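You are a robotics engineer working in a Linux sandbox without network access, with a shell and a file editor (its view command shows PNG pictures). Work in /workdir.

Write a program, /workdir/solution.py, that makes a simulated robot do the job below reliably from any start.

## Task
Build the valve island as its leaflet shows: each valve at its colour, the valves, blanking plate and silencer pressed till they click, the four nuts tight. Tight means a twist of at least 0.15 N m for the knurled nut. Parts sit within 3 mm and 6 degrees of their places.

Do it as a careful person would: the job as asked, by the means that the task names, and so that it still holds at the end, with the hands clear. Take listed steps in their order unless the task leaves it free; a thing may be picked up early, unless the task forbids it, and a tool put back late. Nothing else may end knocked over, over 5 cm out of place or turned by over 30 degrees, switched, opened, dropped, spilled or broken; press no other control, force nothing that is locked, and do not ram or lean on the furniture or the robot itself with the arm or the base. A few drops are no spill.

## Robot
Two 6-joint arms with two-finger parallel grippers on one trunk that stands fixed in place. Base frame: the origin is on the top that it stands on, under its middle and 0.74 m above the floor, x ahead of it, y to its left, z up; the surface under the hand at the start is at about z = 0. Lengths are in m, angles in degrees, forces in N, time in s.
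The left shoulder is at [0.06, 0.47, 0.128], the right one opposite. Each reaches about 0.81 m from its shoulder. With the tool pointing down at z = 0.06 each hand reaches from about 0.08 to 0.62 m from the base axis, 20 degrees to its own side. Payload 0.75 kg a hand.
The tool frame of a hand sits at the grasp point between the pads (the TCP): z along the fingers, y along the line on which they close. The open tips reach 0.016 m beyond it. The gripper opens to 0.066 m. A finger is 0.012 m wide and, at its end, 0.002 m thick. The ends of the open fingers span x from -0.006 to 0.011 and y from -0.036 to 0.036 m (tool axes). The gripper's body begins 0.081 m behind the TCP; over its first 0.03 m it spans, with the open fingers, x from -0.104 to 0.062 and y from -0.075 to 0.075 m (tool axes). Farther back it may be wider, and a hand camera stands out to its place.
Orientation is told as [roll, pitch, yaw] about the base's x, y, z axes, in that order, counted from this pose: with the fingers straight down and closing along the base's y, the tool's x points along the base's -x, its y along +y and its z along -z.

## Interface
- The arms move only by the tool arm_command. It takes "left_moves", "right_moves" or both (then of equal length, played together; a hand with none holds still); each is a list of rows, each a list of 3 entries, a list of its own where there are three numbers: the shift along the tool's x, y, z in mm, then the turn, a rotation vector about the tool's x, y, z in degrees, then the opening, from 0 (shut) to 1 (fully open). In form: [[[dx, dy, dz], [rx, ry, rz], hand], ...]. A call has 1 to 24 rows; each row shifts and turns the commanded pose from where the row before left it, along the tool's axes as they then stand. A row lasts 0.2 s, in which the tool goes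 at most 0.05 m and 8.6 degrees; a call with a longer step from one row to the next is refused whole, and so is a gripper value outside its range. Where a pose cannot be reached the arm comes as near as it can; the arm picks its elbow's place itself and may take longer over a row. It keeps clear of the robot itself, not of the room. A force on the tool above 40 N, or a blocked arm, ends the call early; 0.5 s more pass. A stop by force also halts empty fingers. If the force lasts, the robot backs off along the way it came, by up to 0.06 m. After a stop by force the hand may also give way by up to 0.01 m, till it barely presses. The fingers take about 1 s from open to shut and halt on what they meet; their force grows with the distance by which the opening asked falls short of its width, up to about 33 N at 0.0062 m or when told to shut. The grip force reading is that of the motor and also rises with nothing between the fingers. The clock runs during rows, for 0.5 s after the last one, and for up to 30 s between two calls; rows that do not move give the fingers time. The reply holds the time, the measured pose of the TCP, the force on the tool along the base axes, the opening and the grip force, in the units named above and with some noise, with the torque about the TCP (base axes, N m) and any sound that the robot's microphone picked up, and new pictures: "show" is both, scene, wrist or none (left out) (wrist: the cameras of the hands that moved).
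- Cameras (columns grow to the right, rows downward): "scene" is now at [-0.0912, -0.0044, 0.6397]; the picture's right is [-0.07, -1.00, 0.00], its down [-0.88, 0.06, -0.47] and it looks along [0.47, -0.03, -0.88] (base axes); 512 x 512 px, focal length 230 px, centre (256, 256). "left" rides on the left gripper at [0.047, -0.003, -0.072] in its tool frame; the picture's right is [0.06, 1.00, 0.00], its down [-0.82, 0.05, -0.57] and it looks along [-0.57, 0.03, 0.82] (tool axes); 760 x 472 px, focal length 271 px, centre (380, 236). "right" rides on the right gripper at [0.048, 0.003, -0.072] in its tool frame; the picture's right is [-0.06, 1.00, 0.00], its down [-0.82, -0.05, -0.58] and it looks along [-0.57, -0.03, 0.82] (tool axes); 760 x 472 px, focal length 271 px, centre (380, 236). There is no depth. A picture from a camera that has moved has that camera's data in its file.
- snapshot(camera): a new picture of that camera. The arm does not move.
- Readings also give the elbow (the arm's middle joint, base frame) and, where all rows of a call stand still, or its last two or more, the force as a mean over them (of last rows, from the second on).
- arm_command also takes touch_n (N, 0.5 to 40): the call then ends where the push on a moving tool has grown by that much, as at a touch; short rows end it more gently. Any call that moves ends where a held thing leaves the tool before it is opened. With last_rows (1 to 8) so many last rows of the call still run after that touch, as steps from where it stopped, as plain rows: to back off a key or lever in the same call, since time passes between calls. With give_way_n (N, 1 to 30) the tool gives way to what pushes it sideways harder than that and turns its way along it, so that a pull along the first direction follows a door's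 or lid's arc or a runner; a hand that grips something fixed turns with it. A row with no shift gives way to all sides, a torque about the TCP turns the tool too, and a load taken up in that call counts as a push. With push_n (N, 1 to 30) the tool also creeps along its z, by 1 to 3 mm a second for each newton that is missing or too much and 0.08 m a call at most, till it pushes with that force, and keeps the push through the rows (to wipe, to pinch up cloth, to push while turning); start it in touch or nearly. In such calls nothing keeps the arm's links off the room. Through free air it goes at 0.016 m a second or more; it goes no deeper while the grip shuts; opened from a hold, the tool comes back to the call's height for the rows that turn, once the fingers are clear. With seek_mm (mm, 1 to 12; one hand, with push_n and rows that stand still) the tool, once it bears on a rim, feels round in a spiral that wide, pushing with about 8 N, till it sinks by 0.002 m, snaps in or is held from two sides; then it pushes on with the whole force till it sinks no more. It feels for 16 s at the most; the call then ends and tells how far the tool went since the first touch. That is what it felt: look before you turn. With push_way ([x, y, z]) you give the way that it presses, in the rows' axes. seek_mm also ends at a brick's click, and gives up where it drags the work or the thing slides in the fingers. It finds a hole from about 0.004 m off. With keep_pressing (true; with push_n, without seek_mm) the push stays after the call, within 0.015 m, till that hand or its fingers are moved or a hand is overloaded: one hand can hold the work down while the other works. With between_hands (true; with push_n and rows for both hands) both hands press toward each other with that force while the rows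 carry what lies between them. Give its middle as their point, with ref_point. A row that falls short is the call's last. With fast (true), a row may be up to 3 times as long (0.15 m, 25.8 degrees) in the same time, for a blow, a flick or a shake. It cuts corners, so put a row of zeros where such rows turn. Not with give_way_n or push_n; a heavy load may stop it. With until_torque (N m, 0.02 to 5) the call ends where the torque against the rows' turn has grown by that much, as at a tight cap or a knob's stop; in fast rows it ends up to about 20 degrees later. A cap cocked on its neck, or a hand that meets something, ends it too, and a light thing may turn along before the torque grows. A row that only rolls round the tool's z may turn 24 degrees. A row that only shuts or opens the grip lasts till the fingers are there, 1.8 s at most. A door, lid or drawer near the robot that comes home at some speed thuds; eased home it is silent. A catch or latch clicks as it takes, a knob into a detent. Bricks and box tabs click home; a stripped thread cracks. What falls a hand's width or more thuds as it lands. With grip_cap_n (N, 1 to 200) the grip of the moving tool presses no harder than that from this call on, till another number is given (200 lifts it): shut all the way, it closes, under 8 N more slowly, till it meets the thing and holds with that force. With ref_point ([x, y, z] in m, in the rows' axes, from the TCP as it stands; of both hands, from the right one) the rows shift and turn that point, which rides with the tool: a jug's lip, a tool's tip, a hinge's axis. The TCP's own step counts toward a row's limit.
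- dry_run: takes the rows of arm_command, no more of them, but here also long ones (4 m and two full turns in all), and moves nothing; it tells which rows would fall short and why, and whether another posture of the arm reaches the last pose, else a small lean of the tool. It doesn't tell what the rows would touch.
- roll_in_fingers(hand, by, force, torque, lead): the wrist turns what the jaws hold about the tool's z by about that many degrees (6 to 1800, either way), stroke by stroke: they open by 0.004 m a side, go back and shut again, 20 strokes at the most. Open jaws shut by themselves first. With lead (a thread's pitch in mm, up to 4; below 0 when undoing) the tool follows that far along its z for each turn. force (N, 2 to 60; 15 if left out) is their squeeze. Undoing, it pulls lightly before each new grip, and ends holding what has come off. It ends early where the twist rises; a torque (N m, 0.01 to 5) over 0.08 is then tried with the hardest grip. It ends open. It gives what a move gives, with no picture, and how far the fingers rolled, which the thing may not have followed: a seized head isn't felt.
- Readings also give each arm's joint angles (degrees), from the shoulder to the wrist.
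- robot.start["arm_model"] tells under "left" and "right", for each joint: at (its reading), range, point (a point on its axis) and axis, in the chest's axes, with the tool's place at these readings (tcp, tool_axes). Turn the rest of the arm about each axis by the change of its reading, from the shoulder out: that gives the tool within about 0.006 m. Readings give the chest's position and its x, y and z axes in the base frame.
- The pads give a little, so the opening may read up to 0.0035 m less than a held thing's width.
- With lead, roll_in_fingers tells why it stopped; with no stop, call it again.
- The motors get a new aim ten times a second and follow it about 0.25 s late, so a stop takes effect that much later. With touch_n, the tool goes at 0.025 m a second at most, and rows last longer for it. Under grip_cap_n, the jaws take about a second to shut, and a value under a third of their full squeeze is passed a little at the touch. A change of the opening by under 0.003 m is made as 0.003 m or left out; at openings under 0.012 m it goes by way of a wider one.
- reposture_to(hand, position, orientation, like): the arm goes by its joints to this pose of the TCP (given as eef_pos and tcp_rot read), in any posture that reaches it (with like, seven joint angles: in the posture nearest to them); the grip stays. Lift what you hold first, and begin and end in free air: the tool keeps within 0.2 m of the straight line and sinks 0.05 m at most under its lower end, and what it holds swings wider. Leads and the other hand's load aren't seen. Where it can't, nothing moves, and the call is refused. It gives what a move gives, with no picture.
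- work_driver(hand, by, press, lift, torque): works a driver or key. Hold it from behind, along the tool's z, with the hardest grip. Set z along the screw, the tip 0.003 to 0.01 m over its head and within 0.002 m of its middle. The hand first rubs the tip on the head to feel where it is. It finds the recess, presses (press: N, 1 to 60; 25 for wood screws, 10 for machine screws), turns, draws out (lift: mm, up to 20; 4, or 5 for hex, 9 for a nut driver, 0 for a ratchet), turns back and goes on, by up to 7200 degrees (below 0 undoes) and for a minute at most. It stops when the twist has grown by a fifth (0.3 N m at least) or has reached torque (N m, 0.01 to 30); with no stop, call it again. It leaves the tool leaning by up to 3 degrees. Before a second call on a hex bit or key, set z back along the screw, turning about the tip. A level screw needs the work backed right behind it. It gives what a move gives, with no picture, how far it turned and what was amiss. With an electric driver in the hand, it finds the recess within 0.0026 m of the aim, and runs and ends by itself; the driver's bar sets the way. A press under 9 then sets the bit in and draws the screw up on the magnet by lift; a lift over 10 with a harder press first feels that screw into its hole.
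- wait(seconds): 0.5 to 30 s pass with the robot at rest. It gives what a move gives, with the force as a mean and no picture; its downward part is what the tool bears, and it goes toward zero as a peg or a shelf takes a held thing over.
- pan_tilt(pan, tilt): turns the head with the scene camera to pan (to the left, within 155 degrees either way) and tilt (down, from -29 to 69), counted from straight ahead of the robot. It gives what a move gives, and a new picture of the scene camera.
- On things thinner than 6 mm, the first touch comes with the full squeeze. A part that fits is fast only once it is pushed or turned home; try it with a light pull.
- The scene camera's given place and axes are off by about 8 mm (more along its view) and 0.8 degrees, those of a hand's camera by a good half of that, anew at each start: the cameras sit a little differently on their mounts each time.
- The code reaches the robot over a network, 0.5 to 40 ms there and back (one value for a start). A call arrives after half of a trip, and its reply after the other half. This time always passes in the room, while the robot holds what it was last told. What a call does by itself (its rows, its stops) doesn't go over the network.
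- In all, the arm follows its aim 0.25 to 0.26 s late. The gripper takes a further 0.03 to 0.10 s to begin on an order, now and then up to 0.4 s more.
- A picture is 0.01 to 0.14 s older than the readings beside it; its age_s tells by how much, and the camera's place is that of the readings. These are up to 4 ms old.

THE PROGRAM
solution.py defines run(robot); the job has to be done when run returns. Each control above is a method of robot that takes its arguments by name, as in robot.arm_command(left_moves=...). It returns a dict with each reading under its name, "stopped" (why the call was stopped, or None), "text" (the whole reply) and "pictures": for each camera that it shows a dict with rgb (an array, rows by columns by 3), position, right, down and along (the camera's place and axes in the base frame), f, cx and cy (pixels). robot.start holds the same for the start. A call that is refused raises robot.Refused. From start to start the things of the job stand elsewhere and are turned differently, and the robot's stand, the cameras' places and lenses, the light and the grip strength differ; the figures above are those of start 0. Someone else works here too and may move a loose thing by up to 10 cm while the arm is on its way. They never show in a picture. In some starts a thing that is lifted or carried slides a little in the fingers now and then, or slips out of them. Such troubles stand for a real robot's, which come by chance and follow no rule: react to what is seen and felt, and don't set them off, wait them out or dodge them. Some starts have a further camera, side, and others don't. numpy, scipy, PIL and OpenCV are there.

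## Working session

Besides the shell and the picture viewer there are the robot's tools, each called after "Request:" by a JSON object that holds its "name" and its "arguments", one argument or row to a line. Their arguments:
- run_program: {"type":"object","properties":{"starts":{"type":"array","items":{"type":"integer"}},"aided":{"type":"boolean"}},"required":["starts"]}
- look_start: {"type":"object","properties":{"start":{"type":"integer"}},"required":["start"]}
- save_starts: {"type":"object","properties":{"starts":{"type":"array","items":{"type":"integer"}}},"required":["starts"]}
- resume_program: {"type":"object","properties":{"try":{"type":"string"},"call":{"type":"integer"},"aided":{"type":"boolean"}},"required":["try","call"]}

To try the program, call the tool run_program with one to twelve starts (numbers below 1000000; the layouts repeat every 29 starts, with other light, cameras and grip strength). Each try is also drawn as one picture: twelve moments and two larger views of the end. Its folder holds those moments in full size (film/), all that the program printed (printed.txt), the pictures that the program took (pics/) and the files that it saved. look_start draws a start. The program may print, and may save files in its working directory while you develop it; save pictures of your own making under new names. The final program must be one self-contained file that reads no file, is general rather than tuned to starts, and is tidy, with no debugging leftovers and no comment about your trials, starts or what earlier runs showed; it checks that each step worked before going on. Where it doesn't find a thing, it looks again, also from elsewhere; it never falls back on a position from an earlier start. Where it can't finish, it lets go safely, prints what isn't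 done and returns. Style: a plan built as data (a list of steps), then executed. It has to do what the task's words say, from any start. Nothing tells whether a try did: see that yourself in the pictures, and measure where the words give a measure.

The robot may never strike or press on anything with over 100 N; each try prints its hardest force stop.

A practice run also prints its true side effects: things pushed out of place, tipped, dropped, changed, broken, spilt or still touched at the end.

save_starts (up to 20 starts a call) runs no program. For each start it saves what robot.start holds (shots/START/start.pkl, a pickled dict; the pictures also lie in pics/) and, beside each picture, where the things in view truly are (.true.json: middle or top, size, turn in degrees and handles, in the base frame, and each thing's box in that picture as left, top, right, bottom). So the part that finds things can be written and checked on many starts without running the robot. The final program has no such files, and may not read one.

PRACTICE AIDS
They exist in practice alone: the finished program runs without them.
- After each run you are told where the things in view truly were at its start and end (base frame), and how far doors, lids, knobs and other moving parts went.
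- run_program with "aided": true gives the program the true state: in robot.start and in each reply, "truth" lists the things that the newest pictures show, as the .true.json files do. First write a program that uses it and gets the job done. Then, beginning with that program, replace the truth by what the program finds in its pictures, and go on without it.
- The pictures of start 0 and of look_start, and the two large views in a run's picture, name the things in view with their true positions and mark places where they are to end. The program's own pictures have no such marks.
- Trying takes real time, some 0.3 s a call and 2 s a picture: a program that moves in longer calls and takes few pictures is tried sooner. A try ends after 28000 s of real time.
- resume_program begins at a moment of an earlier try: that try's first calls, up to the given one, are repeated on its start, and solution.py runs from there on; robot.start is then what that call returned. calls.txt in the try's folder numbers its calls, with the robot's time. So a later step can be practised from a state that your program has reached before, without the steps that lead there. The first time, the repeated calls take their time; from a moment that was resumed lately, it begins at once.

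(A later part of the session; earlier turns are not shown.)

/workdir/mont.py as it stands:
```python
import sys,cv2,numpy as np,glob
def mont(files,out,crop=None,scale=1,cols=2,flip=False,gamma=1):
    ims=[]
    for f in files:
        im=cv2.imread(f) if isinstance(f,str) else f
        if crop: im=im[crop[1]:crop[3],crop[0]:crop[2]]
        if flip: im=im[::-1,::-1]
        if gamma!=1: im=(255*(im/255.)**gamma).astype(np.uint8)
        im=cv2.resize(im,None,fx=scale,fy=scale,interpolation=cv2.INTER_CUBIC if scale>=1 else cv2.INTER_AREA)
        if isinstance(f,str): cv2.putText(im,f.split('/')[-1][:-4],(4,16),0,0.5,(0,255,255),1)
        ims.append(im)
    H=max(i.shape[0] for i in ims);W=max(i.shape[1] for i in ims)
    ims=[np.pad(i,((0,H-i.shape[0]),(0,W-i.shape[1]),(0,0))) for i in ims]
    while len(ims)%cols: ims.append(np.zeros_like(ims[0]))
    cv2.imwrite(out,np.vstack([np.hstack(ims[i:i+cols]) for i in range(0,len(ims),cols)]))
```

```bash
cd /workdir && cat src/d_arm.py src/e_room.py
```

```text
# ---------------------------------------------------------------- one arm

FULL_GAP = 66.0
NEAR_ENOUGH = np.radians([0.03, 0.1, 0.07, 0.1, 0.1, 0.15])


class Trouble(Exception):
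    """A step went otherwise than meant; it is looked at again and repeated."""


def lag(joints, way):
    """How far weight and friction keep each joint from its aim after a move that way (1, -1, or 0 for midway)."""
    out = norm(chain(0 * Z, joints)[1][3, :2]) / 100 - 4
    middle, play = np.array([[0, -0.87 - 0.29 * out, -0.43, 0, 0, 0], [0.09, 0.64 + 0.15 * out, 0.36, 0.15, 0.14, 0.1]])
    return np.radians(middle + way * play)


class Arm:
    """Speaks in true poses: the readings are corrected by the joints' offsets and the camera's true mount."""

    def __init__(self, robot, side):
        self.robot, self.side = robot, side
        self.shoulder, self.offsets, self.opening = SHOULDER[side], np.zeros(6), FULL_GAP
        self.note(robot.start)
        self.told_mount = inverse(self.tool) @ told_camera(robot.start["pictures"][side])
        self.mount = self.told_mount
        self.relax()

    def note(self, reply):
        def reading(name):
            return np.array(reply[f"{self.side}_{name}"], float)

        axes = Rotation.from_euler("xyz", reading("tcp_rot"), degrees=True).as_matrix() @ FINGERS_DOWN
        coarse = np.radians(np.delete(reading("joint angles"), 2)) * JOINT_SIGNS[self.side]
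        fine = backward(SHOULDER[self.side], pose(reading("eef_pos") * 1000, axes))
        self.read = fine if np.abs(fine - coarse).max() < 0.1 else coarse
        self.gap, self.force = float(reading("finger_gap")) * 1000, reading("ft_force")
        return reply

    @property
    def joints(self):
        return self.read + self.offsets

    @property
    def tool(self):
        return forward(self.shoulder, self.joints)

    def reach(self, tool):
        """The true joint angles for a pose of the tool, or None if the arm can't take it."""
        joints = backward(self.shoulder, tool)
        return joints if slack(joints) > 0 else None

    def raised(self, joints, height):
        """These joint angles with the tool higher: straight up if it can be, else by the shoulder alone."""
        tool = forward(self.shoulder, joints)
        lifted = self.reach(pose(Z * height) @ tool)
        tipped = joints - np.eye(6)[1] * height / max(norm(tool[:3, 3] - self.shoulder), 250)
        return tipped if lifted is None or np.abs(lifted - joints).max() > 1 else lifted

    def command(self, aim):
        """Aims the motors at these readings, which lie close to the present ones."""
        tool = forward(SHOULDER[self.side], aim)
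        turns = Rotation.from_matrix(tool[:3, :3] @ FINGERS_DOWN).as_euler("xyz", degrees=True)
        like = np.insert(np.degrees(aim) * JOINT_SIGNS[self.side], 2, 0)
        try:
            reply = self.robot.reposture_to(hand=self.side, position=(tool[:3, 3] / 1000).tolist(),
                                            orientation=turns.tolist(), like=like.tolist())
        except self.robot.Refused as refusal:
            log("refused", refusal)
            reply = self.send([self.row(aim)] * 1)
        self.aim = aim
        return self.note(reply)

    def relax(self):
        """Stays where it is and stops pressing."""
        self.way = np.zeros(6)
        return self.command(self.read + lag(self.read, 0))

    def send(self, rows, **options):
        return self.note(self.robot.arm_command(**{f"{self.side}_moves": rows}, **options))

    def row(self, aim):
        """The row that takes the commanded pose on to these joint readings."""
        step = as_six(inverse(forward(self.shoulder, self.aim)) @ forward(self.shoulder, aim))
        self.aim = aim
        return [step[:3].tolist(), np.degrees(step[3:]).tolist(), self.opening / FULL_GAP]

    def aim_for(self, joints, last):
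        """The aim that takes the joints from the last true angles to these."""
        moves = np.abs(joints - last) > NEAR_ENOUGH
        self.way = np.where(moves, np.sign(joints - last), self.way)
        return np.where(moves, joints, last) - self.offsets + lag(joints, self.way)

    def follow(self, path, stride=30.0, **options):
        """Goes through true joint angles; gives the last reply."""
        rows = []
        for last, joints in zip([self.joints, *path], path):
            rows += [self.row(aim) for aim in steps(self.aim, self.aim_for(joints, last), stride)]
        rows.append(self.row(self.aim))
        for first in range(0, len(rows), 24):
            reply = self.send(rows[first:first + 24], **options)
            if reply["stopped"]:
                self.relax()
                break
        return reply

    def line(self, goal, spacing=15.0):
        """Joint angles along the straight way to a pose of the tool, as far as the arm can take them."""
        start = self.tool
        six = as_six(inverse(start) @ goal)
        count = max(1, math.ceil(norm(six[:3]) / spacing))
        path = [self.reach(start @ as_pose(six * (index + 1) / count)) for index in range(count)]
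        return [joints for joints in path if joints is not None]

    def nudge(self, goal):
        """A short move to a pose of the tool."""
        joints = backward(self.shoulder, goal)
        if slack(joints) < -3:
            raise Trouble(f"the {self.side} arm is at the end of its reach")
        return self.command(self.aim_for(joints, self.joints))

    def settle(self, goal, within, run_up=0.0, tries=6):
        """Corrects the tool's place till it is that near the goal; with a run-up it comes from above each time."""
        trim = np.zeros(3)
        for attempt in range(tries):
            if run_up and attempt:
                self.nudge(pose(trim + Z * run_up) @ goal)
            self.nudge(pose(trim) @ goal)
            miss = (self.tool - goal)[:3, 3]
            log("      miss", miss)
            if norm(miss * [1, 1, 0.5]) < within:
                return True
            trim = np.clip(trim - 0.5 * miss, -4, 4)
        return False

    def grip(self, opening, **options):
        self.opening = min(opening, FULL_GAP)
        return self.send([self.row(self.aim)] * 3, **options)

    def photograph(self):
        return self.robot.snapshot(camera=self.side)["pictures"][self.side]

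    def view(self):
        return View(self.photograph(), self.tool @ self.mount, Body(fingers_shape(self.gap), self.tool))


def steps(start, end, stride):
    """Joint angles from after the start to the end, at most a stride and 6 degrees of the tool apart."""
    tools = [forward(0 * Z, start + (end - start) * share) for share in np.linspace(0, 1, 9)]
    moves = np.array([as_six(inverse(a) @ b) for a, b in zip(tools, tools[1:])])
    count = max(1, math.ceil(8 * max(norm(moves[:, :3]).max() / stride, norm(moves[:, 3:]).max() / math.radians(6))))
    return [start + (end - start) * (index + 1) / count for index in range(count)]


Sighting = namedtuple("Sighting", "arm read seen sharpness")


def calibrate(arms, sightings, manifold):
    """Sets the arms' offsets and mounts so that all sightings of the manifold agree on where it stands.

    Gives that pose, and how badly each sighting misses it, in units of its own uncertainty.
    """
    top = pose(Z * TOP)
    carry = np.eye(6)
    carry[:3, 3:] = TOP * np.cross(Z, np.eye(3))
    floor = np.diag(np.r_[0.2, 0.2, 0.3, np.radians([1.0, 0.25, 0.1])] ** 2)
    scatters = [carry @ np.linalg.inv(s.sharpness + 1e-4 * np.eye(6)) @ carry.T + floor for s in sightings]
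    weights = [np.linalg.cholesky(np.linalg.inv(scatter)).T for scatter in scatters]
    spread = np.r_[np.radians([1.5, 0.6, 0.6, 3, 1.5, 0.8]), 3, 3, 4, np.radians([0.5] * 3), 5, 5]

    def adopt(values):
        for arm, own in zip(arms, values[3:].reshape(-1, len(spread)) * spread):
            arm.offsets, arm.mount = own[:6], arm.told_mount @ as_pose(own[6:12])
            arm.shoulder = SHOULDER[arm.side] + [own[12], own[13], 0]
        return manifold @ as_pose([values[0], values[1], 0, 0, 0, values[2] / 100])

    def misses(values):
        where = adopt(values) @ top
        cameras = [forward(s.arm.shoulder, s.read + s.arm.offsets) @ s.arm.mount for s in sightings]
        return np.concatenate([w @ as_six(inverse(camera @ s.seen @ top) @ where)
                               for w, camera, s in zip(weights, cameras, sightings)] + [values[3:], values[:3] / 50])

    result = least_squares(misses, np.zeros(3 + len(spread) * len(arms)), loss="soft_l1", f_scale=2, max_nfev=30)
    return adopt(result.x), norm(result.fun[:6 * len(sightings)].reshape(-1, 6))


# ---------------------------------------------------------------- keeping clear of things

FIXTURES = Shape([box((-125, 10), (-28, 28), (0, 700), "black"), rod(-20, 0, 50, (0, 25), "grey"),
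                  *(box((-150, 160), (y - 100, y + 100), (0, 60), "black") for y in (-470, 470)),
                  *(rod(60, y, 75, (0, 170), "black") for y in (-470, 470)),
                  box((630, 800), (-800, 800), (0, 90), "grey"), box((730, 800), (-800, 800), (0, 800), "white")])


@functools.cache
def hand_balls(gap):
    """Rows of x, y, z and radius in the tool's frame that cover the hand."""
    rows = [(x, y, -100, 22) for x in (-15, 15) for y in (-56, -28, 0, 28, 56)]
    rows += [(47, 0, -80, 18), (-80, 0, -108, 30), (-50, 0, -110, 20)]
    rows += [(0, 0, z, 48) for z in (-145, -180, -215)]
    for s in (-1, 1):
        rows += [(x, s * (gap / 2 + 14), z, 16) for x in (-15, 15) for z in (-50, -70)]
        for z in (15.5, 9, 1, -8, -18, -28, -38):
            up = (15.7 - z) / 55
            rows += [(x, s * (gap / 2 + y), z, 0) for x in np.linspace(-3 - 17.5 * up, 7.5 + 11.5 * up, 3)
                     for y in (4 * up, 2 + 19 * up)]
    return np.array(rows)


def arm_balls(arm, joints, gap, held=None):
    """The same in the base frame, with the forearm and with a body that rides in the tool's frame."""
    tool, points, _ = chain(arm.shoulder, joints)
    own = hand_balls(round(gap))
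    if held:
        own = np.vstack([own, np.c_[apply(held.pose, held.shape.corners), np.zeros(len(held.shape.corners))]])
    forearm = np.c_[np.linspace(points[2], points[3], 6), np.full(6, 42)]
    return np.vstack([np.c_[apply(tool, own[:, :3]), own[:, 3]], forearm])


def clearance(balls, bodies, table=0.0):
    """The least distance from the balls to the bodies and to the table, which counts as that much lower."""
    centres, radii = balls[:, :3], balls[:, 3]
    least = (centres[:, 2] - radii).min() + table
    for shape, where in bodies:
        local = (centres - where[:3, 3]) @ where[:3, :3]
        near = norm(np.maximum(np.abs(local - shape.middle) - shape.size / 2, 0)) - radii < least
        if near.any():
            least = min(least, (shape.clearance(local[near]) - radii[near]).min())
    return least


def route(arm, goal, bodies, held=None, margin=20.0):
    """Joint angles to pass through on the way to the goal, the way as low and short as is clear; else None."""
    def room(path):
        return clearance(np.vstack([arm_balls(arm, joints, arm.opening, held) for joints in path]), bodies)

    def leg_is_clear(a, b):
        path = steps(a, b, 12.0)
        ends = min(room([a]), room([b]))
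        return room(path) >= min(margin, 0.8 * ends, ends - 1)

    def drawn_in(joints, height):
        out = rotation(Z * joints[0])
        inner = backward(arm.shoulder, pose(arm.shoulder + out @ [280, 0, height - 128], out @ FINGERS_DOWN))
        return np.r_[inner[:5], joints[5]]

    start = arm.joints
    ways = [[]] + [[arm.raised(start, height), arm.raised(goal, height)] for height in (40, 80, 130)]
    ways += [[arm.raised(start, height), drawn_in(start, level), drawn_in(goal, level), arm.raised(goal, height)]
             for level in (200, 290) for height in (50, 0, 110)]
    for way in ways:
        path = [start, *way, goal]
        if all(room([joints]) >= min(margin, room([start]), room([goal])) for joints in way) \
                and all(leg_is_clear(a, b) for a, b in zip(path, path[1:])):
            return path[1:]
    return None


def tool_axes(yaw, lean=0.0, toward=0.0):
    """Fingers down and turned by yaw, then leant so that they point toward that heading."""
    return (turn(Z, toward) @ turn(Y, -lean) @ turn(Z, yaw - toward))[:3, :3] @ FINGERS_DOWN


def viewing(point, axes, distance):
    """The pose of the tool whose camera sees the point from that far, ahead of the fingers."""
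    return pose(point - axes @ (np.array([47, 0, -72]) + distance * unit(np.array([-0.2, 0, 1]))), axes)
```

```bash
cd /workdir && cat src/f_cell.py src/g_grips.py
```

```text
# ---------------------------------------------------------------- the cell: what is where

class Thing:
    """A loose part. Its quality tells how well its edges fitted the last near picture; 0 before there was one."""

    def __init__(self, kind, where, likeness=1.0):
        self.kind, self.pose, self.likeness, self.quality = kind, where, likeness, 0.0

    @property
    def middle(self):
        return apply(self.pose, SHAPES[self.kind].middle)

    @property
    def body(self):
        return Body(SHAPES[self.kind], self.pose)


def level(where):
    """The pose flat on the table that is nearest to this one."""
    return pose(where[:3, 3] * [1, 1, 0]) @ turn(Z, heading(where[:3, 0]))


class Cell:
    """The two arms, and what is known of the things on the table."""

    def __init__(self, robot):
        self.robot = robot
        self.arms = [Arm(robot, side) for side in SHOULDER]
        self.manifold = pose([270, -40, 0])
        self.leaflet = pose([400, -50, 0]) @ turn(Z, -90)
        self.mounted, self.loose = [], []
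        self.held, self.mishaps = None, 0
        self.head_error = np.eye(4)

    @property
    def island(self):
        return Body(island_shape(tuple(self.mounted)), self.manifold)

    def surroundings(self):
        return [Body(FIXTURES, np.eye(4)), Body(SHAPES["leaflet"], self.leaflet)]

    def bodies(self, but=None):
        return [*self.surroundings(), self.island] + [t.body for t in self.loose if t is not but]

    def go(self, arm, joints, margin=20.0):
        """Moves through free air, with the other arm parked."""
        for other in self.arms:
            if other is not arm:
                self.park(other)
        self.travel(arm, joints, margin)

    def travel(self, arm, joints, margin=20.0):
        path = route(arm, joints, self.bodies(), self.held and self.held.body, margin)
        if path is None:
            raise Trouble("no clear way")
        stopped = arm.follow(path)["stopped"]
        if stopped:
            raise Trouble(f"the {arm.side} arm was stopped: {stopped}")

    def park(self, arm):
        home = arm.reach(pose(SHOULDER[arm.side] + [230, 0, 140], FINGERS_DOWN))
        if np.abs(arm.joints - home).max() > 0.15:
            self.travel(arm, home)

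    def overview(self):
        """A picture of the head's camera with both arms out of the way."""
        for arm in self.arms:
            self.park(arm)
        picture = self.robot.snapshot(camera="scene")["pictures"]["scene"]
        return View(picture, self.head_error @ told_camera(picture))

    def find_manifold(self, view):
        shape = self.island.shape
        poses = [pose([270, -40, 0]) @ turn(Z, yaw) for yaw in range(0, 360, 10)]
        rough = search(view, shape, poses, 280, self.surroundings()[:1], cells=40)[0][1]
        poses = [rough @ turn(Z, yaw + flip) for yaw in (-5, 0, 5) for flip in (0, 180)]
        likeness, where = search(view, shape, poses, 25, cells=100)[0]
        if likeness < 0.6:
            raise Trouble("the manifold is not in sight")
        self.manifold = level(fit(view, [Body(shape, where)], [8, 8, 0.1, 0.1, 0.1, 3], ranges=(3, 2, 2)).pose)

    def find_leaflet(self, view):
        poses = [pose([430, -60, 0]) @ turn(Z, yaw) for yaw in range(-120, -59, 3)]
        self.leaflet = search(view, SHAPES["leaflet's foot"], poses, 190, [self.island], cells=70, rim=6)[0][1]

    def sight_manifold(self, view, yaws, radius):
        """The manifold as it seems to stand in a picture whose camera's pose is only roughly known."""
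        shape = self.island.shape
        fits = []
        for _, where in search(view, shape, [self.manifold @ turn(Z, yaw) for yaw in yaws], radius, cells=80)[:3]:
            fits.append(fit(view, [Body(shape, where)], [15, 15, 15, 5, 5, 5], ranges=(14, 10, 7, 5, 3, 2)))
            if fits[-1].quality > 0.8:
                break
        return max(fits, key=lambda result: result.quality)

    def gauge_postures(self, arm, count):
        """Postures as unlike each other as can be, from which the arm's camera sees the manifold."""
        random, bodies, postures = np.random.default_rng(1), self.bodies(), []
        for _ in range(1500):
            point = apply(self.manifold, [random.uniform(-110, 110), 0, TOP])
            axes = tool_axes(random.uniform(0, 360), random.uniform(0, 35), random.uniform(0, 360))
            tool = viewing(point, axes, random.uniform(205, 260))
            joints = arm.reach(tool)
            if joints is not None and tool[2, 3] > 140 and clearance(arm_balls(arm, joints, FULL_GAP), bodies) > 55:
                postures.append(joints)
            if len(postures) == 120:
                break
        chosen = sorted(postures, key=lambda joints: norm(joints - arm.joints))[:1]
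        while postures and len(chosen) < count:
            chosen.append(max(postures, key=lambda q: norm((q - np.array(chosen)) * [1, 1, 1, 1.5, 1.5, 0.5]).min()))
        return chosen[:1] + sorted(chosen[1:], key=lambda joints: joints[5])

    def measure_arms(self):
        """Finds each arm's joint offsets and camera mount from pictures of the manifold."""
        sightings = []
        for arm in self.arms:
            own = []
            for joints in self.gauge_postures(arm, 10):
                try:
                    self.go(arm, joints, 45)
                except Trouble:
                    continue
                view = arm.view()
                yaws = [yaw + flip for yaw in range(-12, 13, 4) for flip in (0, 180)[:1 if own or sightings else 2]]
                seen = self.sight_manifold(view, yaws if len(own) < 2 else (-3, 0, 3), 55)
                log("gauge", arm.side, np.degrees(joints).round(), round(seen.quality, 2), seen.count)
                if seen.quality > 0.75 and seen.count > 100:
                    if angle(seen.pose[:3, 0], self.manifold[:3, 0]) > 90:
                        self.manifold = self.manifold @ turn(Z, 180)
                    own.append(Sighting(arm, arm.read, inverse(view.camera) @ seen.pose, seen.sharpness))
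                    self.manifold, _ = calibrate(self.arms, sightings + own, self.manifold)
            if len(own) < 6:
                raise Trouble(f"the {arm.side} camera saw too little of the manifold")
            sightings += own
        self.manifold, misses = calibrate(self.arms, sightings, self.manifold)
        log("misses", misses.round(1), [(np.degrees(a.offsets).round(2), a.mount[:3, 3].round(1)) for a in self.arms])
        if np.percentile(misses, 80) > 6:
            raise Trouble("the pictures of the manifold don't agree")

    def correct_head(self, view):
        """Corrects the pose of the head's camera by the manifold, whose place the arms have measured."""
        shape = self.island.shape
        rough = search(view, shape, [self.manifold @ turn(Z, yaw) for yaw in (-2, 0, 2)], 40, cells=100)[0][1]
        seen = fit(view, [Body(shape, rough)], [8, 8, 8, 0.1, 0.1, 3], ranges=(3, 2, 2))
        if seen.quality > 0.6:
            shift = self.manifold @ inverse(seen.pose)
            self.head_error, view.camera = shift @ self.head_error, shift @ view.camera

    def survey(self, view):
        """Takes stock of the loose things anew from a picture of the head's camera."""
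        self.loose = []
        self.discover(view, 1100, close=False)

    def discover(self, view, reach, close):
        """Adds the things that the picture shows and that aren't known yet."""
        tried = []
        for _ in range(3):
            places = [p for p in patches(view, self.bodies(), reach) if all(norm(p - t) > 15 for t in tried)]
            for place in places:
                tried.append(place)
                if clearance(np.array([[*place[:2], 10, 0]]), [t.body for t in self.loose]) > 2:
                    self.identify(view, place, close)
            if not places:
                break

    def identify(self, view, place, close):
        others = self.bodies()
        for unusual in (False, True)[:1 + bool(self.mishaps)]:
            matches = recognise(view, place, UPS, others, unusual)
            if visibility(view, Body(SHAPES[matches[0].kind], matches[0].pose), others) < 0.6:
                return
            things = [Thing(match.kind, match.pose, match.likeness) for match in matches[:3 if close else 1]]
            for thing in things if close else ():
                self.sharpen(view, thing, 4)
            best = max(things, key=lambda thing: thing.likeness + thing.quality)
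            log("   identify", place.round(), [(t.kind, round(t.likeness, 2), round(t.quality, 2)) for t in things])
            if best.likeness > 0.68 or best.likeness + best.quality > 1.05:
                return self.loose.append(best)

    def sharpen(self, view, thing, radius):
        """Fits the edges of a loose thing, within that radius of where it is thought to be, to a near picture."""
        others, ticks = self.bodies(but=thing), np.arange(-radius, radius + 0.1)
        turns = [0] if len(equivalents(thing.kind, thing.pose)) > 1 else range(-9, 10, 3)
        where = sweep(view, thing.body, others, pose(thing.middle), [(x, y, 0) for x in ticks for y in ticks], Z, turns)
        seen = fit(view, [Body(thing.body.shape, where)], [2, 2, 0.7, 0.7, 0.7, 4], others, ranges=(5, 3, 2))
        thing.quality = seen.quality
        if seen.quality > 0.4:
            thing.pose = seen.pose

    def notice(self, view, point, radius=95):
        """Brings up to date what is known of the loose things round a point, from a hand's picture."""
        for thing in sorted(self.loose, key=lambda t: norm(t.middle - point)):
            if norm(thing.middle - point) < radius and visibility(view, thing.body, self.bodies(but=thing)) > 0.85:
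                before = thing.quality
                if before:
                    self.sharpen(view, thing, 6)
                if thing.quality < max(0.5, before - 0.15):
                    self.loose.remove(thing)
                    self.identify(view, thing.middle * [1, 1, 0], close=True)
        self.discover(view, norm(point - view.eye) + radius, close=True)
# ---------------------------------------------------------------- choosing grips

PAD = np.array([2.2, 0, 11.5])  # the middle of the fingertips in the tool's frame
# For each kind: where the fingertips may hold it, the direction in which they close, its width there,
# and what that hold costs beside the best.
HOLDS = {
    **{kind: [((0, 0, 22), X, 30, 0), ((0, STEM_Y, 48), Y, 9, 3), ((0, 0, 20), Y, 60, 6)] for kind in VALVES},
    "blanking plate": [((0, 0, 11), X, 30, 0), ((0, 0, 10), Z, 20, 3), ((0, 0, 10), Y, 60, 6)],
    "coil": [((0, 0, 16), X, 28, 0), ((0, 6, 15), Y, 40, 3), ((0, -8, 14), Z, 28, 4)],
    "silencer": [((0, 0, 36), X, 18, 0)],
    "nut": [((0, 0, 9.5), X, 23, 0)],
}
Grip = namedtuple("Grip", "pose width cost")  # the pose is the tool's, in the thing's frame
Way = namedtuple("Way", "cost arm grip start stop")  # poses of the thing; no stop where it goes to its seat


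@functools.cache
def grips(kind):
    result = []
    for point, closing, width, cost in HOLDS[kind]:
        first = np.roll(closing, 1)
        for y, degrees in itertools.product((closing, -closing), range(0, 360, 15)):
            z = apply(turn(closing, degrees), first)
            axes = np.array([np.cross(y, z), y, z]).T
            tool, balls = pose(point - axes @ PAD, axes), hand_balls(min(width + 10, FULL_GAP))
            if (SHAPES[kind].clearance(apply(tool, balls[:, :3])) - balls[:, 3]).min() > 1:
                result.append(Grip(tool, width, cost))
    return result


def equivalents(kind, where):
    """The poses that can't be told from this one."""
    if kind not in ROUND:
        return [where]
    if abs(where[2, 2]) > 0.9:
        return [where @ turn(Z, yaw) for yaw in range(0, 360, 20)]
    x = unit(np.cross(Z, where[:3, 2]))
    return [pose(where[:3, 3], np.array([x, np.cross(where[:3, 2], x), where[:3, 2]]).T)]


def nearest_equivalent(kind, where, like):
    """The pose that can't be told from this one and is turned most nearly as the other is."""
    if kind not in ROUND:
        return where
    return where @ turn(Z, heading(where[:3, :3].T @ like[:3, 0]))


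def strain(arm, tools, lift=25.0, most_lean=68.0):
    """What it costs the arm to take each of these poses and one a little higher: inf where it can't."""
    lean = np.degrees(np.arccos(np.clip(-tools[..., 2, 2], -1, 1)))
    room = np.minimum(slack(backward(arm.shoulder, tools)), slack(backward(arm.shoulder, pose(Z * lift) @ tools)))
    usable = (room > 0) & (lean < most_lean) & (np.abs(tools[..., 2, 1]) < 0.25)
    return np.where(usable, (lean / 25) ** 2 + lean / 15 + np.maximum(12 - room, 0) / 4, np.inf)


def room_for(arm, tool, opening, bodies):
    """How near the hand comes to anything at this pose and on its last stretch to it."""
    joints = [backward(arm.shoulder, tool @ pose(-Z * back)) for back in (0, 15, 35)]
    balls = [arm_balls(arm, q, opening) for q in joints if not np.isnan(q).any()]
    return clearance(np.vstack(balls), bodies, table=1.0) if balls else -1


def best_opening(arm, tool, width, bodies):
    """The widest opening up to 12 mm a side that keeps clear of the bodies, or None."""
    for spare, needed in ((24, 4), (16, 3), (10, 2), (6, 1.5)):
        opening = min(width + spare, FULL_GAP)
        if room_for(arm, tool, opening, bodies) > needed:
            return opening
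    return None


def ways_to_hold(arms, kind, poses, bodies, lift=25.0, lean=68.0):
    """For each arm and grip that work at one of these poses of a thing: the cost and the cheapest such pose."""
    ways, options = {}, grips(kind)
    tools = np.array(poses)[:, None] @ np.array([grip.pose for grip in options])
    for arm in arms:
        costs = strain(arm, tools, lift, lean)
        for number, grip in enumerate(options):
            for index in np.argsort(costs[:, number])[:8]:
                if np.isinf(costs[index, number]):
                    break
                opening = best_opening(arm, tools[index, number], grip.width, bodies)
                if opening:
                    tight = (min(grip.width + 24, FULL_GAP) - opening) / 12
                    ways[arm, number] = costs[index, number] + grip.cost + tight, poses[index]
                    break
    return ways


def free_spots(kind, bodies):
    """Places in front of the robot where the thing can be put down with room round it."""
    spots = np.array([(x, y, 10.0) for x in range(70, 460, 25) for y in range(-350, 351, 25)])
    distance = np.min([shape.clearance(apply(inverse(where), spots)) for shape, where in bodies], 0)
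    need = norm(SHAPES[kind].size[:2]) / 2 + 12
    return spots[distance > need] * [1, 1, 0], np.maximum(need + 30 - distance[distance > need], 0) / 15


def stopover(kind, starts, ends, ups, toward, bodies):
    """The cheapest way to put the thing down with one of these sides up, where one of the ends can take it."""
    options = grips(kind)
    spots, cramped = free_spots(kind, bodies)
    rests = np.array([turn(Z, yaw) @ resting(kind, up) for up in ups for yaw in range(0, 360, 20)])
    poses = np.array([pose(spot) for spot in spots])[:, None] @ rests
    begin = next(iter(starts.values()))[1][:3, 3]
    detour = (norm(spots - begin) + 0.7 * norm(spots - toward)) / 150 + cramped

    def cheapest(ways):
        keys = [key for key in sorted(ways, key=lambda key: ways[key][0])
                if (rests @ options[key[1]].pose)[:, 2, 2].min() < -0.35][:24]
        costs = [strain(arm, poses @ options[number].pose) + ways[arm, number][0] for arm, number in keys]
        return keys, np.array(costs).reshape(len(keys), *poses.shape[:2])

    def first_clear(keys, costs, where):
        for index in np.argsort(costs)[:6]:
            arm, number = keys[index]
            opening = min(options[number].width + 16, FULL_GAP)
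            if np.isfinite(costs[index]) and room_for(arm, where @ options[number].pose, opening, bodies) > 3:
                return keys[index]
        return None

    (put_keys, put), (take_keys, take) = cheapest(starts), cheapest(ends)
    if not put_keys or (ends and not take_keys):
        return None
    total = put.min(0) + (take.min(0) if ends else 0) + detour[:, None]
    for flat in np.argsort(total, None)[:600]:
        i, j = np.unravel_index(flat, total.shape)
        if np.isinf(total[i, j]):
            break
        key = first_clear(put_keys, put[:, i, j], poses[i, j])
        if key and (not ends or first_clear(take_keys, take[:, i, j], poses[i, j])):
            return Way(total[i, j], key[0], options[key[1]], starts[key][1], poses[i, j])
    return None
```

```bash
cd /workdir && cat src/h_work.py src/z_log.py dev.py solution.py
```

```text
# ---------------------------------------------------------------- the work

class Fitter(Cell):
    """Fetches the parts and puts them on the manifold."""

    def seats(self, step):
        return equivalents(step.kind, self.manifold @ pose(step.seat))

    def next_move(self, step):
        """The part to take for a step, and the way to move it: to its seat, or else to a better place for that."""
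        kind, moves = step.kind, []
        ends = ways_to_hold(self.arms, kind, self.seats(step), self.bodies(), step.depth + 12, step.lean)
        if not ends:
            raise Trouble("no hand can reach the seat")
        starts = {thing: ways_to_hold(self.arms, kind, equivalents(kind, thing.pose), self.bodies(but=thing))
                  for thing in self.loose if thing.kind == kind}
        starts = {thing: ways for thing, ways in starts.items() if ways}
        for thing, ways in starts.items():
            moves += [(thing, Way(cost + ends[key][0], key[0], grips(kind)[key[1]], where, None))
                      for key, (cost, where) in ways.items() if key in ends]
        toward = apply(self.manifold, step.seat)
        for ups, takers in ((UPS[kind][0][:1], ends), (UPS[kind][0] + UPS[kind][1], ends), (UPS[kind][0], {})):
            for thing, ways in starts.items() if not moves else ():
                way = stopover(kind, ways, takers, ups, toward, self.bodies(but=thing))
                moves += [(thing, way)] if way else []
        if not moves:
            raise Trouble(f"no {kind} is in sight and in reach")
        return min(moves, key=lambda move: move[1].cost)

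    def fetch(self, step):
        """Gets a part into a hand that can put it on its seat; gives that arm."""
        for _ in range(8):
            thing, way = self.next_move(step)
            log("move", thing.kind, thing.middle.round(), way.arm.side, round(way.cost, 1), way.grip.width,
                "lean", round(angle(-(way.start @ way.grip.pose)[:3, 2], Z)), None if way.stop is None else way.stop[:3, 3].round())
            thing = self.approach(thing, way)
            if thing:
                self.take(thing, way)
                if way.stop is None:
                    return way.arm
                self.put_down(way.arm, way.stop)
        raise Trouble("the part doesn't get any nearer")

    def hover(self, arm, tool, backs):
        """Goes to a pose behind this one of the tool, as far back as the arm can."""
        for back, rise in backs:
            joints = arm.reach(pose(Z * rise) @ tool @ pose(-Z * back))
            if joints is not None and clearance(arm_balls(arm, joints, arm.opening), self.bodies()) > 4:
                return self.go(arm, joints)
        raise Trouble("there is no room to come near")

    def approach(self, thing, way):
        """Looks at the part from close by; gives it as now seen, or None if the way no longer suits it."""
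        way.arm.opening = FULL_GAP
        self.hover(way.arm, way.start @ way.grip.pose, [(65, 0), (45, 25), (45, 0), (20, 25), (0, 25)])
        self.notice(way.arm.view(), thing.middle)
        for seen in self.loose:
            if seen.kind == thing.kind and seen.quality and norm(seen.middle - thing.middle) < 20:
                seen.pose = nearest_equivalent(seen.kind, seen.pose, way.start)
                tool = seen.pose @ way.grip.pose
                if norm(as_six(inverse(way.start) @ seen.pose)[3:]) < 0.4 and np.isfinite(strain(way.arm, tool, 20)) \
                        and best_opening(way.arm, tool, way.grip.width, self.bodies(but=seen)):
                    return seen
        return None

    def take(self, thing, way):
        arm, grip = way.arm, way.grip
        arm.opening = best_opening(arm, thing.pose @ grip.pose, grip.width, self.bodies(but=thing))
        self.glide(arm, thing.pose @ grip.pose @ pose(-Z * 22))
        before = thing.pose
        self.sharpen(arm.view(), thing, 4)
        log("   near", round(thing.quality, 2), six(before, thing.pose))
        if thing.quality < 0.4:
            thing.quality = 0
            raise Trouble(f"the {thing.kind} is no longer where it was")
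        thing.pose = nearest_equivalent(thing.kind, thing.pose, before)
        tool = thing.pose @ grip.pose
        self.glide(arm, tool @ pose(-Z * 4))
        arm.settle(tool, 1.2, tries=4)
        arm.grip(0)
        self.loose.remove(thing)
        self.holder, self.held = arm, Thing(thing.kind, inverse(arm.tool) @ thing.pose)
        self.width = grip.width
        self.check_grip()
        self.glide(arm, pose(Z * 25) @ arm.tool)
        self.check_grip()
        self.look_at_held(arm.view())

    def glide(self, arm, tool):
        path = arm.line(tool)
        stopped = arm.follow(path, stride=12)["stopped"] if path else "out of reach"
        if stopped:
            raise Trouble(f"the {arm.side} arm was stopped: {stopped}")

    def check_grip(self):
        if not -4 < self.holder.gap - self.width < 3:
            raise Trouble(f"the fingers don't hold the {self.held.kind} as they should")

    def look_at_held(self, view):
        """Measures how the part lies in the fingers."""
        tool, held, others = self.holder.tool, self.held, self.bodies()
        shape, first = held.body.shape, not held.quality
        looseness = [1.5, 1.5, 1.5, 1.5, 2, 1.5] if first else [0.7, 0.3, 0.7, 0.3, 1, 0.3]
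        where = tool @ held.pose
        if first:
            where = sweep(view, Body(shape, where), others, tool @ pose(PAD), np.outer(np.arange(-5, 5.1, 0.5), Y), Z, range(-6, 7, 2))
        seen = fit(view, [Body(shape, where)], looseness, others, tool[:3, :3], (5, 3, 2) if first else (3, 2))
        if seen.quality < max(0.55, held.quality - 0.15):
            ticks = np.arange(-10, 10.1)
            where = sweep(view, Body(shape, where), others, tool @ pose(PAD), [(x, 0, z) for x in ticks for z in ticks], Y, range(-24, 25, 3))
            slid = fit(view, [Body(shape, where)], [1.5, 0.5, 1.5, 0.5, 3, 0.5], others, tool[:3, :3], (5, 3, 2))
            log("   slid?", round(seen.quality, 2), round(slid.quality, 2), six(tool @ held.pose, slid.pose))
            if slid.quality > seen.quality + 0.1:
                seen = slid
        log("   held", round(seen.quality, 2), seen.count, six(tool @ held.pose, seen.pose))
        if seen.quality < 0.35:
            raise Trouble(f"the {held.kind} can't be made out in the fingers")
        held.pose, held.quality = inverse(tool) @ seen.pose, seen.quality

    def carry(self, where):
        """Takes the held part through free air to a pose."""
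        joints = self.holder.reach(where @ inverse(self.held.pose))
        if joints is None:
            raise Trouble("the part can't be taken there as it lies in the fingers")
        self.go(self.holder, joints, 15)
        self.check_grip()

    def put_down(self, arm, where):
        self.carry(pose(Z * 20) @ where)
        self.look_at_held(arm.view())
        tool = where @ inverse(self.held.pose)
        self.glide(arm, pose(Z * 5) @ tool)
        arm.settle(pose(-Z * 1.5) @ tool, 1.5, tries=2)
        thing = Thing(self.held.kind, pose((arm.tool - tool)[:3, 3] * [1, 1, 0]) @ where)
        thing.quality = 0.5
        self.let_go()
        self.loose.append(thing)

    def let_go(self):
        """Opens the fingers as far as there is room, and draws them back."""
        arm = self.holder
        arm.grip(best_opening(arm, arm.tool, self.width, self.bodies()) or self.width + 6)
        self.held = None
        for back, rise in ((60, 0), (45, 15), (25, 25), (0, 25)):
            tool = pose(Z * rise) @ arm.tool @ pose(-Z * back)
            if arm.reach(tool) is not None:
                return self.glide(arm, tool)

    def look_at_island(self, view, wide):
        """The island's pose as a hand's picture shows it."""
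        carried = [Body(self.held.body.shape, self.holder.tool @ self.held.pose)] if self.held else []
        seen = fit(view, [self.island], [3, 3, 3, 1, 1, 1], carried, ranges=(12, 8, 5, 3, 2) if wide else (6, 4, 3, 2))
        log("   island", round(seen.quality, 2), seen.count, six(self.manifold, seen.pose))
        if seen.quality < 0.5:
            raise Trouble("the manifold is no longer where it was")
        self.manifold = level(seen.pose)
        return seen.pose

    def line_up(self, step, seat):
        """Brings the held part just over its seat, by the hand's pictures; gives the seat's pose."""
        arm = self.holder
        for attempt in range(4):
            view = arm.view()
            self.look_at_held(view)
            seat = nearest_equivalent(step.kind, self.look_at_island(view, not attempt) @ pose(step.seat), seat)
            entry = seat @ pose(Z * (step.depth + 4))
            miss = as_six(inverse(entry) @ arm.tool @ self.held.pose)
            log("   rel", six(entry, arm.tool @ self.held.pose))
            if norm(miss[:2]) < 0.8 and abs(miss[2]) < 4 and norm(miss[3:]) < 0.03:
                break
            tool = entry @ inverse(self.held.pose)
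            if miss[2] > 10:
                self.glide(arm, pose(Z * 6) @ tool)
            else:
                arm.nudge(pose(Z * 6) @ tool)
            arm.settle(tool, 0.6, run_up=6)
            self.check_grip()
        return seat

    def push(self, arm, force, rows=3, **options):
        """Presses straight down with that force; tells whether a click was heard."""
        reply = arm.send([arm.row(arm.aim)] * rows, push_n=force, push_way=(-Z @ arm.tool[:3, :3]).tolist(), **options)
        say("   push", reply, arm)
        return "snap" in reply["text"]


def log(*values):
    with open("out.txt", "a") as file:
        print(*values, file=file)


def six(a, b):
    s = as_six(inverse(a) @ b)
    return np.r_[s[:3], np.degrees(s[3:])].round(2)


def say(tag, r, arm=None):
    skip = ('left_', 'right_', 'chest', 'head', 'truth', 'pictures', 'left joints allow', 'right joints allow', 'stops so far')
    keep = [l for l in r['text'].split('\n') if l.strip() and not l.startswith(skip)]
    log(tag, ' | '.join(keep)[:600], '' if arm is None else (arm.tool[:3, 3].round(1).tolist(), arm.force.tolist(), round(arm.gap, 1)))
import os; os.environ['OMP_NUM_THREADS']='1'; os.environ['OPENBLAS_NUM_THREADS']='1'
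import pickle,json,glob,sys,time
import island as I
from island import *
from mont import mont
np.set_printoptions(linewidth=200,suppress=True,precision=2)
def overlay(view,bodies,others=(),scale=3,pad=25,gamma=0.75,size=None,text=None):
    pts,tan,ch=visible_edges(view,list(bodies)+list(others)+view.hiding,len(bodies))
    px=view.pixels(pts); H,W=view.rgb.shape[:2]
    allp=px if len(px) else view.pixels(apply(bodies[0].pose,bodies[0].shape.middle))[None]
    lo=np.clip(allp.min(0)-pad,0,[W-20,H-20]).astype(int); hi=np.clip(allp.max(0)+pad,lo+20,[W,H]).astype(int)
    im=(255*(view.rgb[lo[1]:hi[1],lo[0]:hi[0],::-1]/255.)**gamma).astype(np.uint8)
    if size: scale=min(size[0]/im.shape[1],size[1]/im.shape[0])
    im=cv2.resize(im,None,fx=scale,fy=scale,interpolation=cv2.INTER_CUBIC)
    for p in px: cv2.circle(im,tuple(np.round(((p-lo+0.5)*scale-0.5)*4).astype(int)),5,(255,0,255),-1,cv2.LINE_AA,2)
    if text: cv2.putText(im,text,(2,12),0,0.45,(0,255,255),1)
    return im
def read_tool(o,h): return pose(np.array(o[h+'_eef_pos'])*1000,Rotation.from_euler('xyz',o[h+'_tcp_rot'],degrees=True).as_matrix()@FINGERS_DOWN)
def read_q(o,h): return np.radians(np.delete(o[h+'_joint angles'],2))*JOINT_SIGNS[h]
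def truth_of(o): return o.get('truth') or []
def dump(cell,name='state.pkl'):
    r=cell.robot; cell.robot=None
    for a in cell.arms: a.robot=None
    pickle.dump(cell,open(name,'wb')); cell.robot=r
    for a in cell.arms: a.robot=r
def load(robot,name):
    cell=pickle.load(open(name,'rb')); cell.robot=robot
    for a in cell.arms: a.robot=robot; a.note(robot.start)
    return cell
def load_pic(path):
    j=json.load(open(path[:-4]+'.json')); j['rgb']=cv2.imread(path)[...,::-1].copy(); return j
def offline(state):
    return pickle.load(open(state,'rb'))
def view_of(c,path,gap=66):
    p=load_pic(path); side=path[:-4].split('_')[-1]
    if side=='scene': return View(p,c.head_error@told_camera(p))
    arm=[a for a in c.arms if a.side==side][0]
    read=backward(SHOULDER[side],told_camera(p)@inverse(arm.told_mount))
    tool=forward(arm.shoulder,read+arm.offsets)
    return View(p,tool@arm.mount,Body(fingers_shape(gap),tool))
def render(view,bodies,step=2):
    H,W=view.rgb.shape[:2]; px=np.stack(np.meshgrid(np.arange(0,W,step),np.arange(0,H,step)),-1).astype(float)
    return draw(bodies,view.eye,view.rays(px.reshape(-1,2)))[2].reshape(px.shape[0],px.shape[1],3)[...,::-1].astype(np.uint8)
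def tile(ims,cols=3,size=(400,400)):
    out=[]
    for im in ims:
        s=min(size[0]/im.shape[1],size[1]/im.shape[0]); im=cv2.resize(im,None,fx=s,fy=s,interpolation=cv2.INTER_AREA if s<1 else cv2.INTER_CUBIC)[:size[1],:size[0]]
        out.append(cv2.copyMakeBorder(im,0,size[1]-im.shape[0],0,size[0]-im.shape[1],0))
    while len(out)%cols: out.append(np.zeros_like(out[0]))
    return np.vstack([np.hstack(out[i:i+cols]) for i in range(0,len(out),cols)])
def tru(r,c,name):
    for t in truth_of(r):
        if name in t['name']: log('   truth',t['name'],{k:v for k,v in t.items() if k in('centre','yaw','tilt','foot_top_z')})
def jac(arm,q=None):
    tool,pts,ax=chain(arm.shoulder,arm.joints if q is None else q)
    return np.vstack([np.cross(ax,tool[:3,3]-pts).T/1000,ax.T])
def torque(arm,r):
    return jac(arm).T@np.r_[r[arm.side+'_ft_force'],r[arm.side+'_moment']]

VIEWS=[]
def record(c):
    import copy
    old=Arm.view; ov=Cell.overview
    def state(): return dict(manifold=c.manifold,leaflet=c.leaflet,mounted=list(c.mounted),loose=[copy.copy(t) for t in c.loose],held=copy.copy(c.held))
    def keep(v,side,gap):
        with open('views.pkl','ab') as f: pickle.dump(dict(side=side,camera=v.camera,f=v.f,gap=gap,tool=v.hiding[0].pose if v.hiding else None,sum=int(v.rgb.sum()),**state()),f)
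        VIEWS.append(1); log('#view',len(VIEWS)-1,side); return v
    Arm.view=lambda self: keep(old(self),self.side,self.gap)
    Cell.overview=lambda self: keep(ov(self),'scene',0)
def recorded(run):
    rows=[]
    with open(run+'/views.pkl','rb') as f:
        while True:
            try: rows.append(pickle.load(f))
            except EOFError: break
    files=sorted(glob.glob(run+'/pics/*.png'),key=lambda p:int(os.path.basename(p).split('_')[0]))[-len(rows):]
    for r,p in zip(rows,files): r['path']=p
    return rows
def replay(row):
    p=load_pic(row['path']); assert int(p['rgb'].sum())==row['sum'],row['path']
    v=View(p,row['camera'],None if row['tool'] is None else Body(fingers_shape(row['gap']),row['tool']))
    c=Fitter.__new__(Fitter); c.mishaps=0
    import copy,types
    for k in ('manifold','leaflet','mounted','loose','held'): setattr(c,k,copy.deepcopy(row[k]))
    c.holder=types.SimpleNamespace(tool=row['tool'])
    return c,v
Step=namedtuple('Step','name kind seat depth lean') if not hasattr(I,'Step') else I.Step
def valve(col): return Step(col,col+' valve',(STATIONS[col],0,TOP),PIN_HEIGHT,31)
def coil(col): return Step(col,'coil',(STATIONS[col],STEM_Y,TOP+BODY_TOP),STEM_TOP-BODY_TOP,31)
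def nut(col): return Step(col,'nut',(STATIONS[col],STEM_Y,TOP+BODY_TOP+COIL_HEIGHT),12,1)
def fitter(robot,path):
    c=load(robot,path); c.__class__=Fitter
    for t in c.loose: t.quality=getattr(t,'quality',0)
    record(c); return c
def over_seat(c,step):
    arm=c.fetch(step)
    seats=c.seats(step); tools=np.array(seats)@inverse(c.held.pose)
    costs=strain(arm,tools,step.depth+12)+[0 if room_for(arm,t,c.width+8,c.bodies())>1.5 else 99 for t in tools]
    seat=seats[int(np.argmin(costs))]
    c.carry(pose(Z*(step.depth+22))@seat)
    return arm,c.line_up(step,seat)
def height(c,seat): return six(seat,c.holder.tool@c.held.pose)
import sys; sys.path.insert(0,'/workdir')
from dev import *
def run(robot):
    c=fitter(robot,'/workdir/runs/025_start23/state.pkl')
    step=valve('green'); arm,seat=over_seat(c,step)
    c.push(arm,6); log(height(c,seat)); c.push(arm,30,10); log(height(c,seat)); say('relax',arm.relax(),arm)
    c.let_go(); c.mounted.append(step); log(robot.wait(seconds=.5)['text'][:20])
    step=coil('green'); arm,seat=over_seat(c,step)
    c.push(arm,5); log(height(c,seat)); say('relax',arm.relax(),arm)
    c.let_go(); c.mounted.append(step)
    step=nut('green'); arm,seat=over_seat(c,step)
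    dump(c)
```

View /workdir/start0/pics/000_scene.png

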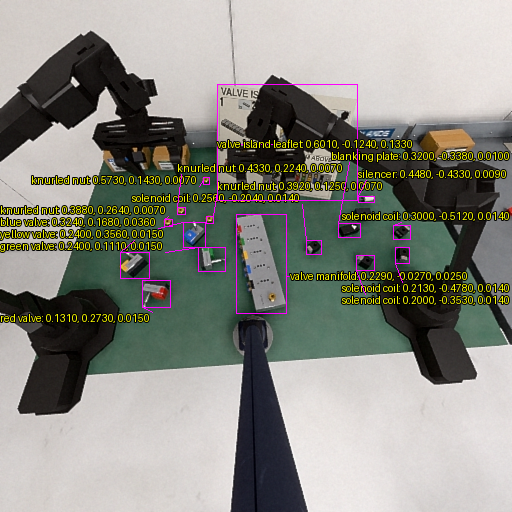

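```bash
cd /workdir && ls runs runs/026_start23 runs/026_start23/pics | head -100; cat runs/026_start23/out.txt | head -120; cat runs/026_start23/calls.txt | tail -90 | cut -c1-110
```

```text
runs:
003_start2
004_start2
005_start2
006_start13
006_start17
006_start25
007_start13
008_start0
008_start23
009_start0
009_start23
010_start23
011_start23
012_start23
013_start23
014_start23
015_start23
016_start23
017_start23
018_start23
019_start23
020_start23
021_start23
022_start23
023_start13
023_start2
023_start23
024_start23
025_start13
025_start23
026_start23

runs/026_start23:
calls.txt
film
film.png
out.txt
pics
printed.txt
solution.py
state.pkl
views.pkl

runs/026_start23/pics:
069_scene.json
069_scene.png
073_left.json
073_left.png
075_left.json
075_left.png
081_left.json
081_left.png
083_left.json
083_left.png
093_left.json
093_left.png
105_right.json
105_right.png
108_right.json
108_right.png
110_right.json
110_right.png
115_right.json
115_right.png
119_right.json
119_right.png
122_right.json
122_right.png
136_right.json
136_right.png
146_left.json
146_left.png
148_left.json
148_left.png
153_left.json
153_left.png
156_left.json
156_left.png
159_left.json
159_left.png
move green valve [338.  48.  36.] left 0.0 30 lean 0 None
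#view 0 left
   identify [338.  48.   0.] [('silencer', 0.63, np.float64(0.43)), ('green valve', 0.57, np.float64(0.64)), ('silencer', 0.56, np.float64(0.49))]
   identify [386.  48.   0.] [('holder', 0.58, np.float64(0.02)), ('holder', 0.58, np.float64(0.03)), ('coil', 0.55, np.float64(0.13))]
#view 1 left
   near 0.62 [ 0.61 -0.8  -0.39 -1.53 -0.5   0.59]
      miss [-0.4   1.   -1.01]
#view 2 left
   held 0.68 122 [-0.15  0.02 -0.53 -0.11 -0.24  0.03]
#view 3 left
   held 0.73 113 [-0.03 -0.11 -0.18 -0.04  0.03  0.02]
   island 0.87 192 [ 0.55  0.06  0.11 -0.19 -0.26  0.11]
   rel [ 0.03 -2.84 17.66  0.17  0.26 -0.39]
      miss [ 0.02  0.64 -0.72]
      miss [-0.16 -0.3   1.06]
      miss [-0.37  0.04 -1.63]
      miss [-0.27  0.43 -0.63]
#view 4 left
   held 0.63 98 [ 0.01  0.05  0.07  0.12  0.02 -0.01]
   island 0.87 154 [ 0.01  0.04 -0.17 -0.04 -0.23 -0.  ]
   rel [-0.43 -0.35 -0.32 -0.26  0.05  0.12]
   push time_s: 143.6 ([220.8, -32.0, 73.5], [5.4, -16.8, 0.4], 29.3)
[ 0.32 -0.06  7.81  0.04 -0.25  0.12]
   push time_s: 146.1 | heard: snap ([221.5, -31.9, 66.0], [-3.6, 9.3, 32.6], 29.4)
[ 1.09  1.23  0.32  1.24 -2.05  0.  ]
relax time_s: 146.9 ([221.9, -31.7, 66.0], [1.0, -4.3, -1.6], 29.4)
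time_s: 152.5
left_e
move coil [ 295. -347.   14.] right 0.0 28 lean 0 None
#view 5 right
   identify [ 295. -347.    0.] [('coil', 0.73, np.float64(0.51)), ('coil', 0.73, np.float64(0.55)), ('holder', 0.68, np.float64(0.09))]
move coil [ 399. -155.   14.] right 0.0 28 lean 0 None
#view 6 right
   identify [ 399. -155.    0.] [('coil', 0.83, np.float64(0.66)), ('coil', 0.83, np.float64(0.66)), ('holder', 0.7, np.float64(0.2))]
#view 7 right
   near 0.74 [ 0.17 -0.16  0.17 -0.32 -0.21 -0.12]
      miss [-0.24  0.76  0.48]
#view 8 right
   held 0.7 99 [-0.3  -0.26 -0.03 -0.23 -0.12 -0.08]
#view 9 right
   slid? 0.5 0.65 [ 0.14  5.53  4.78  6.37 -0.07 -0.09]
   held 0.65 64 [ 0.14  5.53  4.78  6.37 -0.07 -0.09]
   island 0.9 287 [-0.51 -0.33  0.31  0.75 -0.25 -0.08]
   rel [-0.19  7.62 24.69  5.56  0.42  0.01]
      miss [-0.3  -0.32  0.63]
#view 10 right
   held 0.63 62 [ 0.01  0.01  0.06 -0.02 -0.02 -0.01]
   island 0.82 263 [-0.22  0.17  0.48  0.14 -0.54  0.34]
   rel [ 1.2  -1.11  0.99  0.79  0.35 -0.42]
      miss [-0.29  0.47  1.04]
      miss [0.24 0.12 1.12]
      miss [ 0.74 -0.6   1.07]
      miss [ 0.53 -0.01  0.86]
      miss [-0.26  0.79  0.7 ]
      miss [-0.54  0.1   0.75]
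#view 11 right
   held 0.58 57 [ 0.    0.03  0.06  0.11 -0.03 -0.04]
   island 0.82 261 [-0.12 -0.15  0.22  0.01 -0.52 -0.02]
   rel [-0.09 -0.61  1.09  0.26  0.49 -0.12]
   push time_s: 199.6 ([231.1, -33.2, 133.6], [3.9, 11.3, 9.4], 27.0)
[-0.15 -0.52 45.15  0.46  1.27 -0.35]
relax time_s: 200.3 ([231.1, -33.1, 133.6], [0.8, 2.5, -0.3], 27.0)
move nut [499. 271.   7.] left 0.0 23 lean 0 None
#view 12 left
   identify [499. 271.   0.] [('nut', 0.7, np.float64(0.6)), ('coil', 0.4, np.float64(0.11)), ('coil', 0.39, np.float64(0.13))]
#view 13 left
   near 0.73 [ 0.08  0.85 -0.3   0.01  0.03  5.03]
      miss [ 0.2  -0.78  0.67]
#view 14 left
   held 0.7 68 [ 0.22 -1.95 -3.54 -1.4  -0.19 -6.  ]
#view 15 left
   held 0.7 48 [-0.02  0.02 -0.36  0.56  0.06 -0.  ]
   island 0.82 274 [ 0.45  0.07  0.14 -0.06 -0.31 -0.26]
   rel [ 1.51 -2.75 16.42  0.47  0.6  -0.04]
      miss [-0.21 -0.31 -0.39]
#view 16 left
   held 0.69 46 [ 0.01 -0.05 -0.2   0.27  0.03 -0.  ]
   island 0.77 241 [ 0.21  0.58  0.08  0.27 -0.4   0.05]
   rel [ 0.23 -0.12 -0.52 -0.16  0.36 -0.03]
43 96.2 s arm_command
44 96.2 s snapshot
45 100.4 s arm_command
46 100.4 s snapshot
47 105.0 s arm_command
48 105.0 s snapshot
49 108.6 s arm_command
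50 108.6 s snapshot
51 115.8 s arm_command
52 116.8 s arm_command
53 116.8 s snapshot
54 122.3 s arm_command
55 124.8 s arm_command
56 124.8 s snapshot
57 128.1 s arm_command
58 128.1 s snapshot
59 129.3 s arm_command
60 130.1 s reposture_to
61 131.6 s arm_command
62 133.3 s arm_command
63 133.3 s snapshot
64 135.9 s arm_command
65 135.9 s snapshot
66 137.2 s arm_command
67 137.9 s reposture_to
68 138.7 s reposture_to
69 139.4 s reposture_to
70 140.1 s reposture_to
71 140.9 s reposture_to
72 141.6 s reposture_to
73 142.3 s reposture_to
74 142.3 s snapshot
75 143.6 s arm_command
76 146.1 s arm_command
77 146.9 s reposture_to
78 148.8 s arm_command
79 151.5 s arm_command
80 152.5 s wait
81 158.2 s arm_command
82 161.3 s arm_command
83 165.8 s arm_command
84 165.8 s snapshot
85 170.1 s arm_command
86 170.1 s snapshot
87 172.7 s arm_command
88 172.7 s snapshot
89 173.9 s arm_command
90 174.6 s reposture_to
91 176.1 s arm_command
92 177.8 s arm_command
93 177.8 s snapshot
94 183.2 s arm_command
95 187.1 s arm_command
96 187.1 s snapshot
97 188.6 s arm_command
98 189.3 s reposture_to
99 189.3 s snapshot
100 190.2 s reposture_to
101 190.9 s reposture_to
102 191.7 s reposture_to
103 192.4 s reposture_to
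104 193.2 s reposture_to
105 193.9 s reposture_to
106 194.6 s reposture_to
107 195.4 s reposture_to
108 196.1 s reposture_to
109 196.8 s reposture_to
110 197.6 s reposture_to
111 198.3 s reposture_to
112 198.3 s snapshot
113 199.6 s arm_command
114 200.3 s reposture_to
115 201.8 s arm_command
116 204.1 s arm_command
117 210.2 s arm_command
118 211.9 s arm_command
119 216.2 s arm_command
120 216.3 s snapshot
121 219.7 s arm_command
122 219.7 s snapshot
123 220.8 s arm_command
124 221.6 s reposture_to
125 223.1 s arm_command
126 224.8 s arm_command
127 224.8 s snapshot
128 228.6 s arm_command
129 228.6 s snapshot
130 229.7 s arm_command
131 230.4 s reposture_to
132 230.4 s snapshot
```

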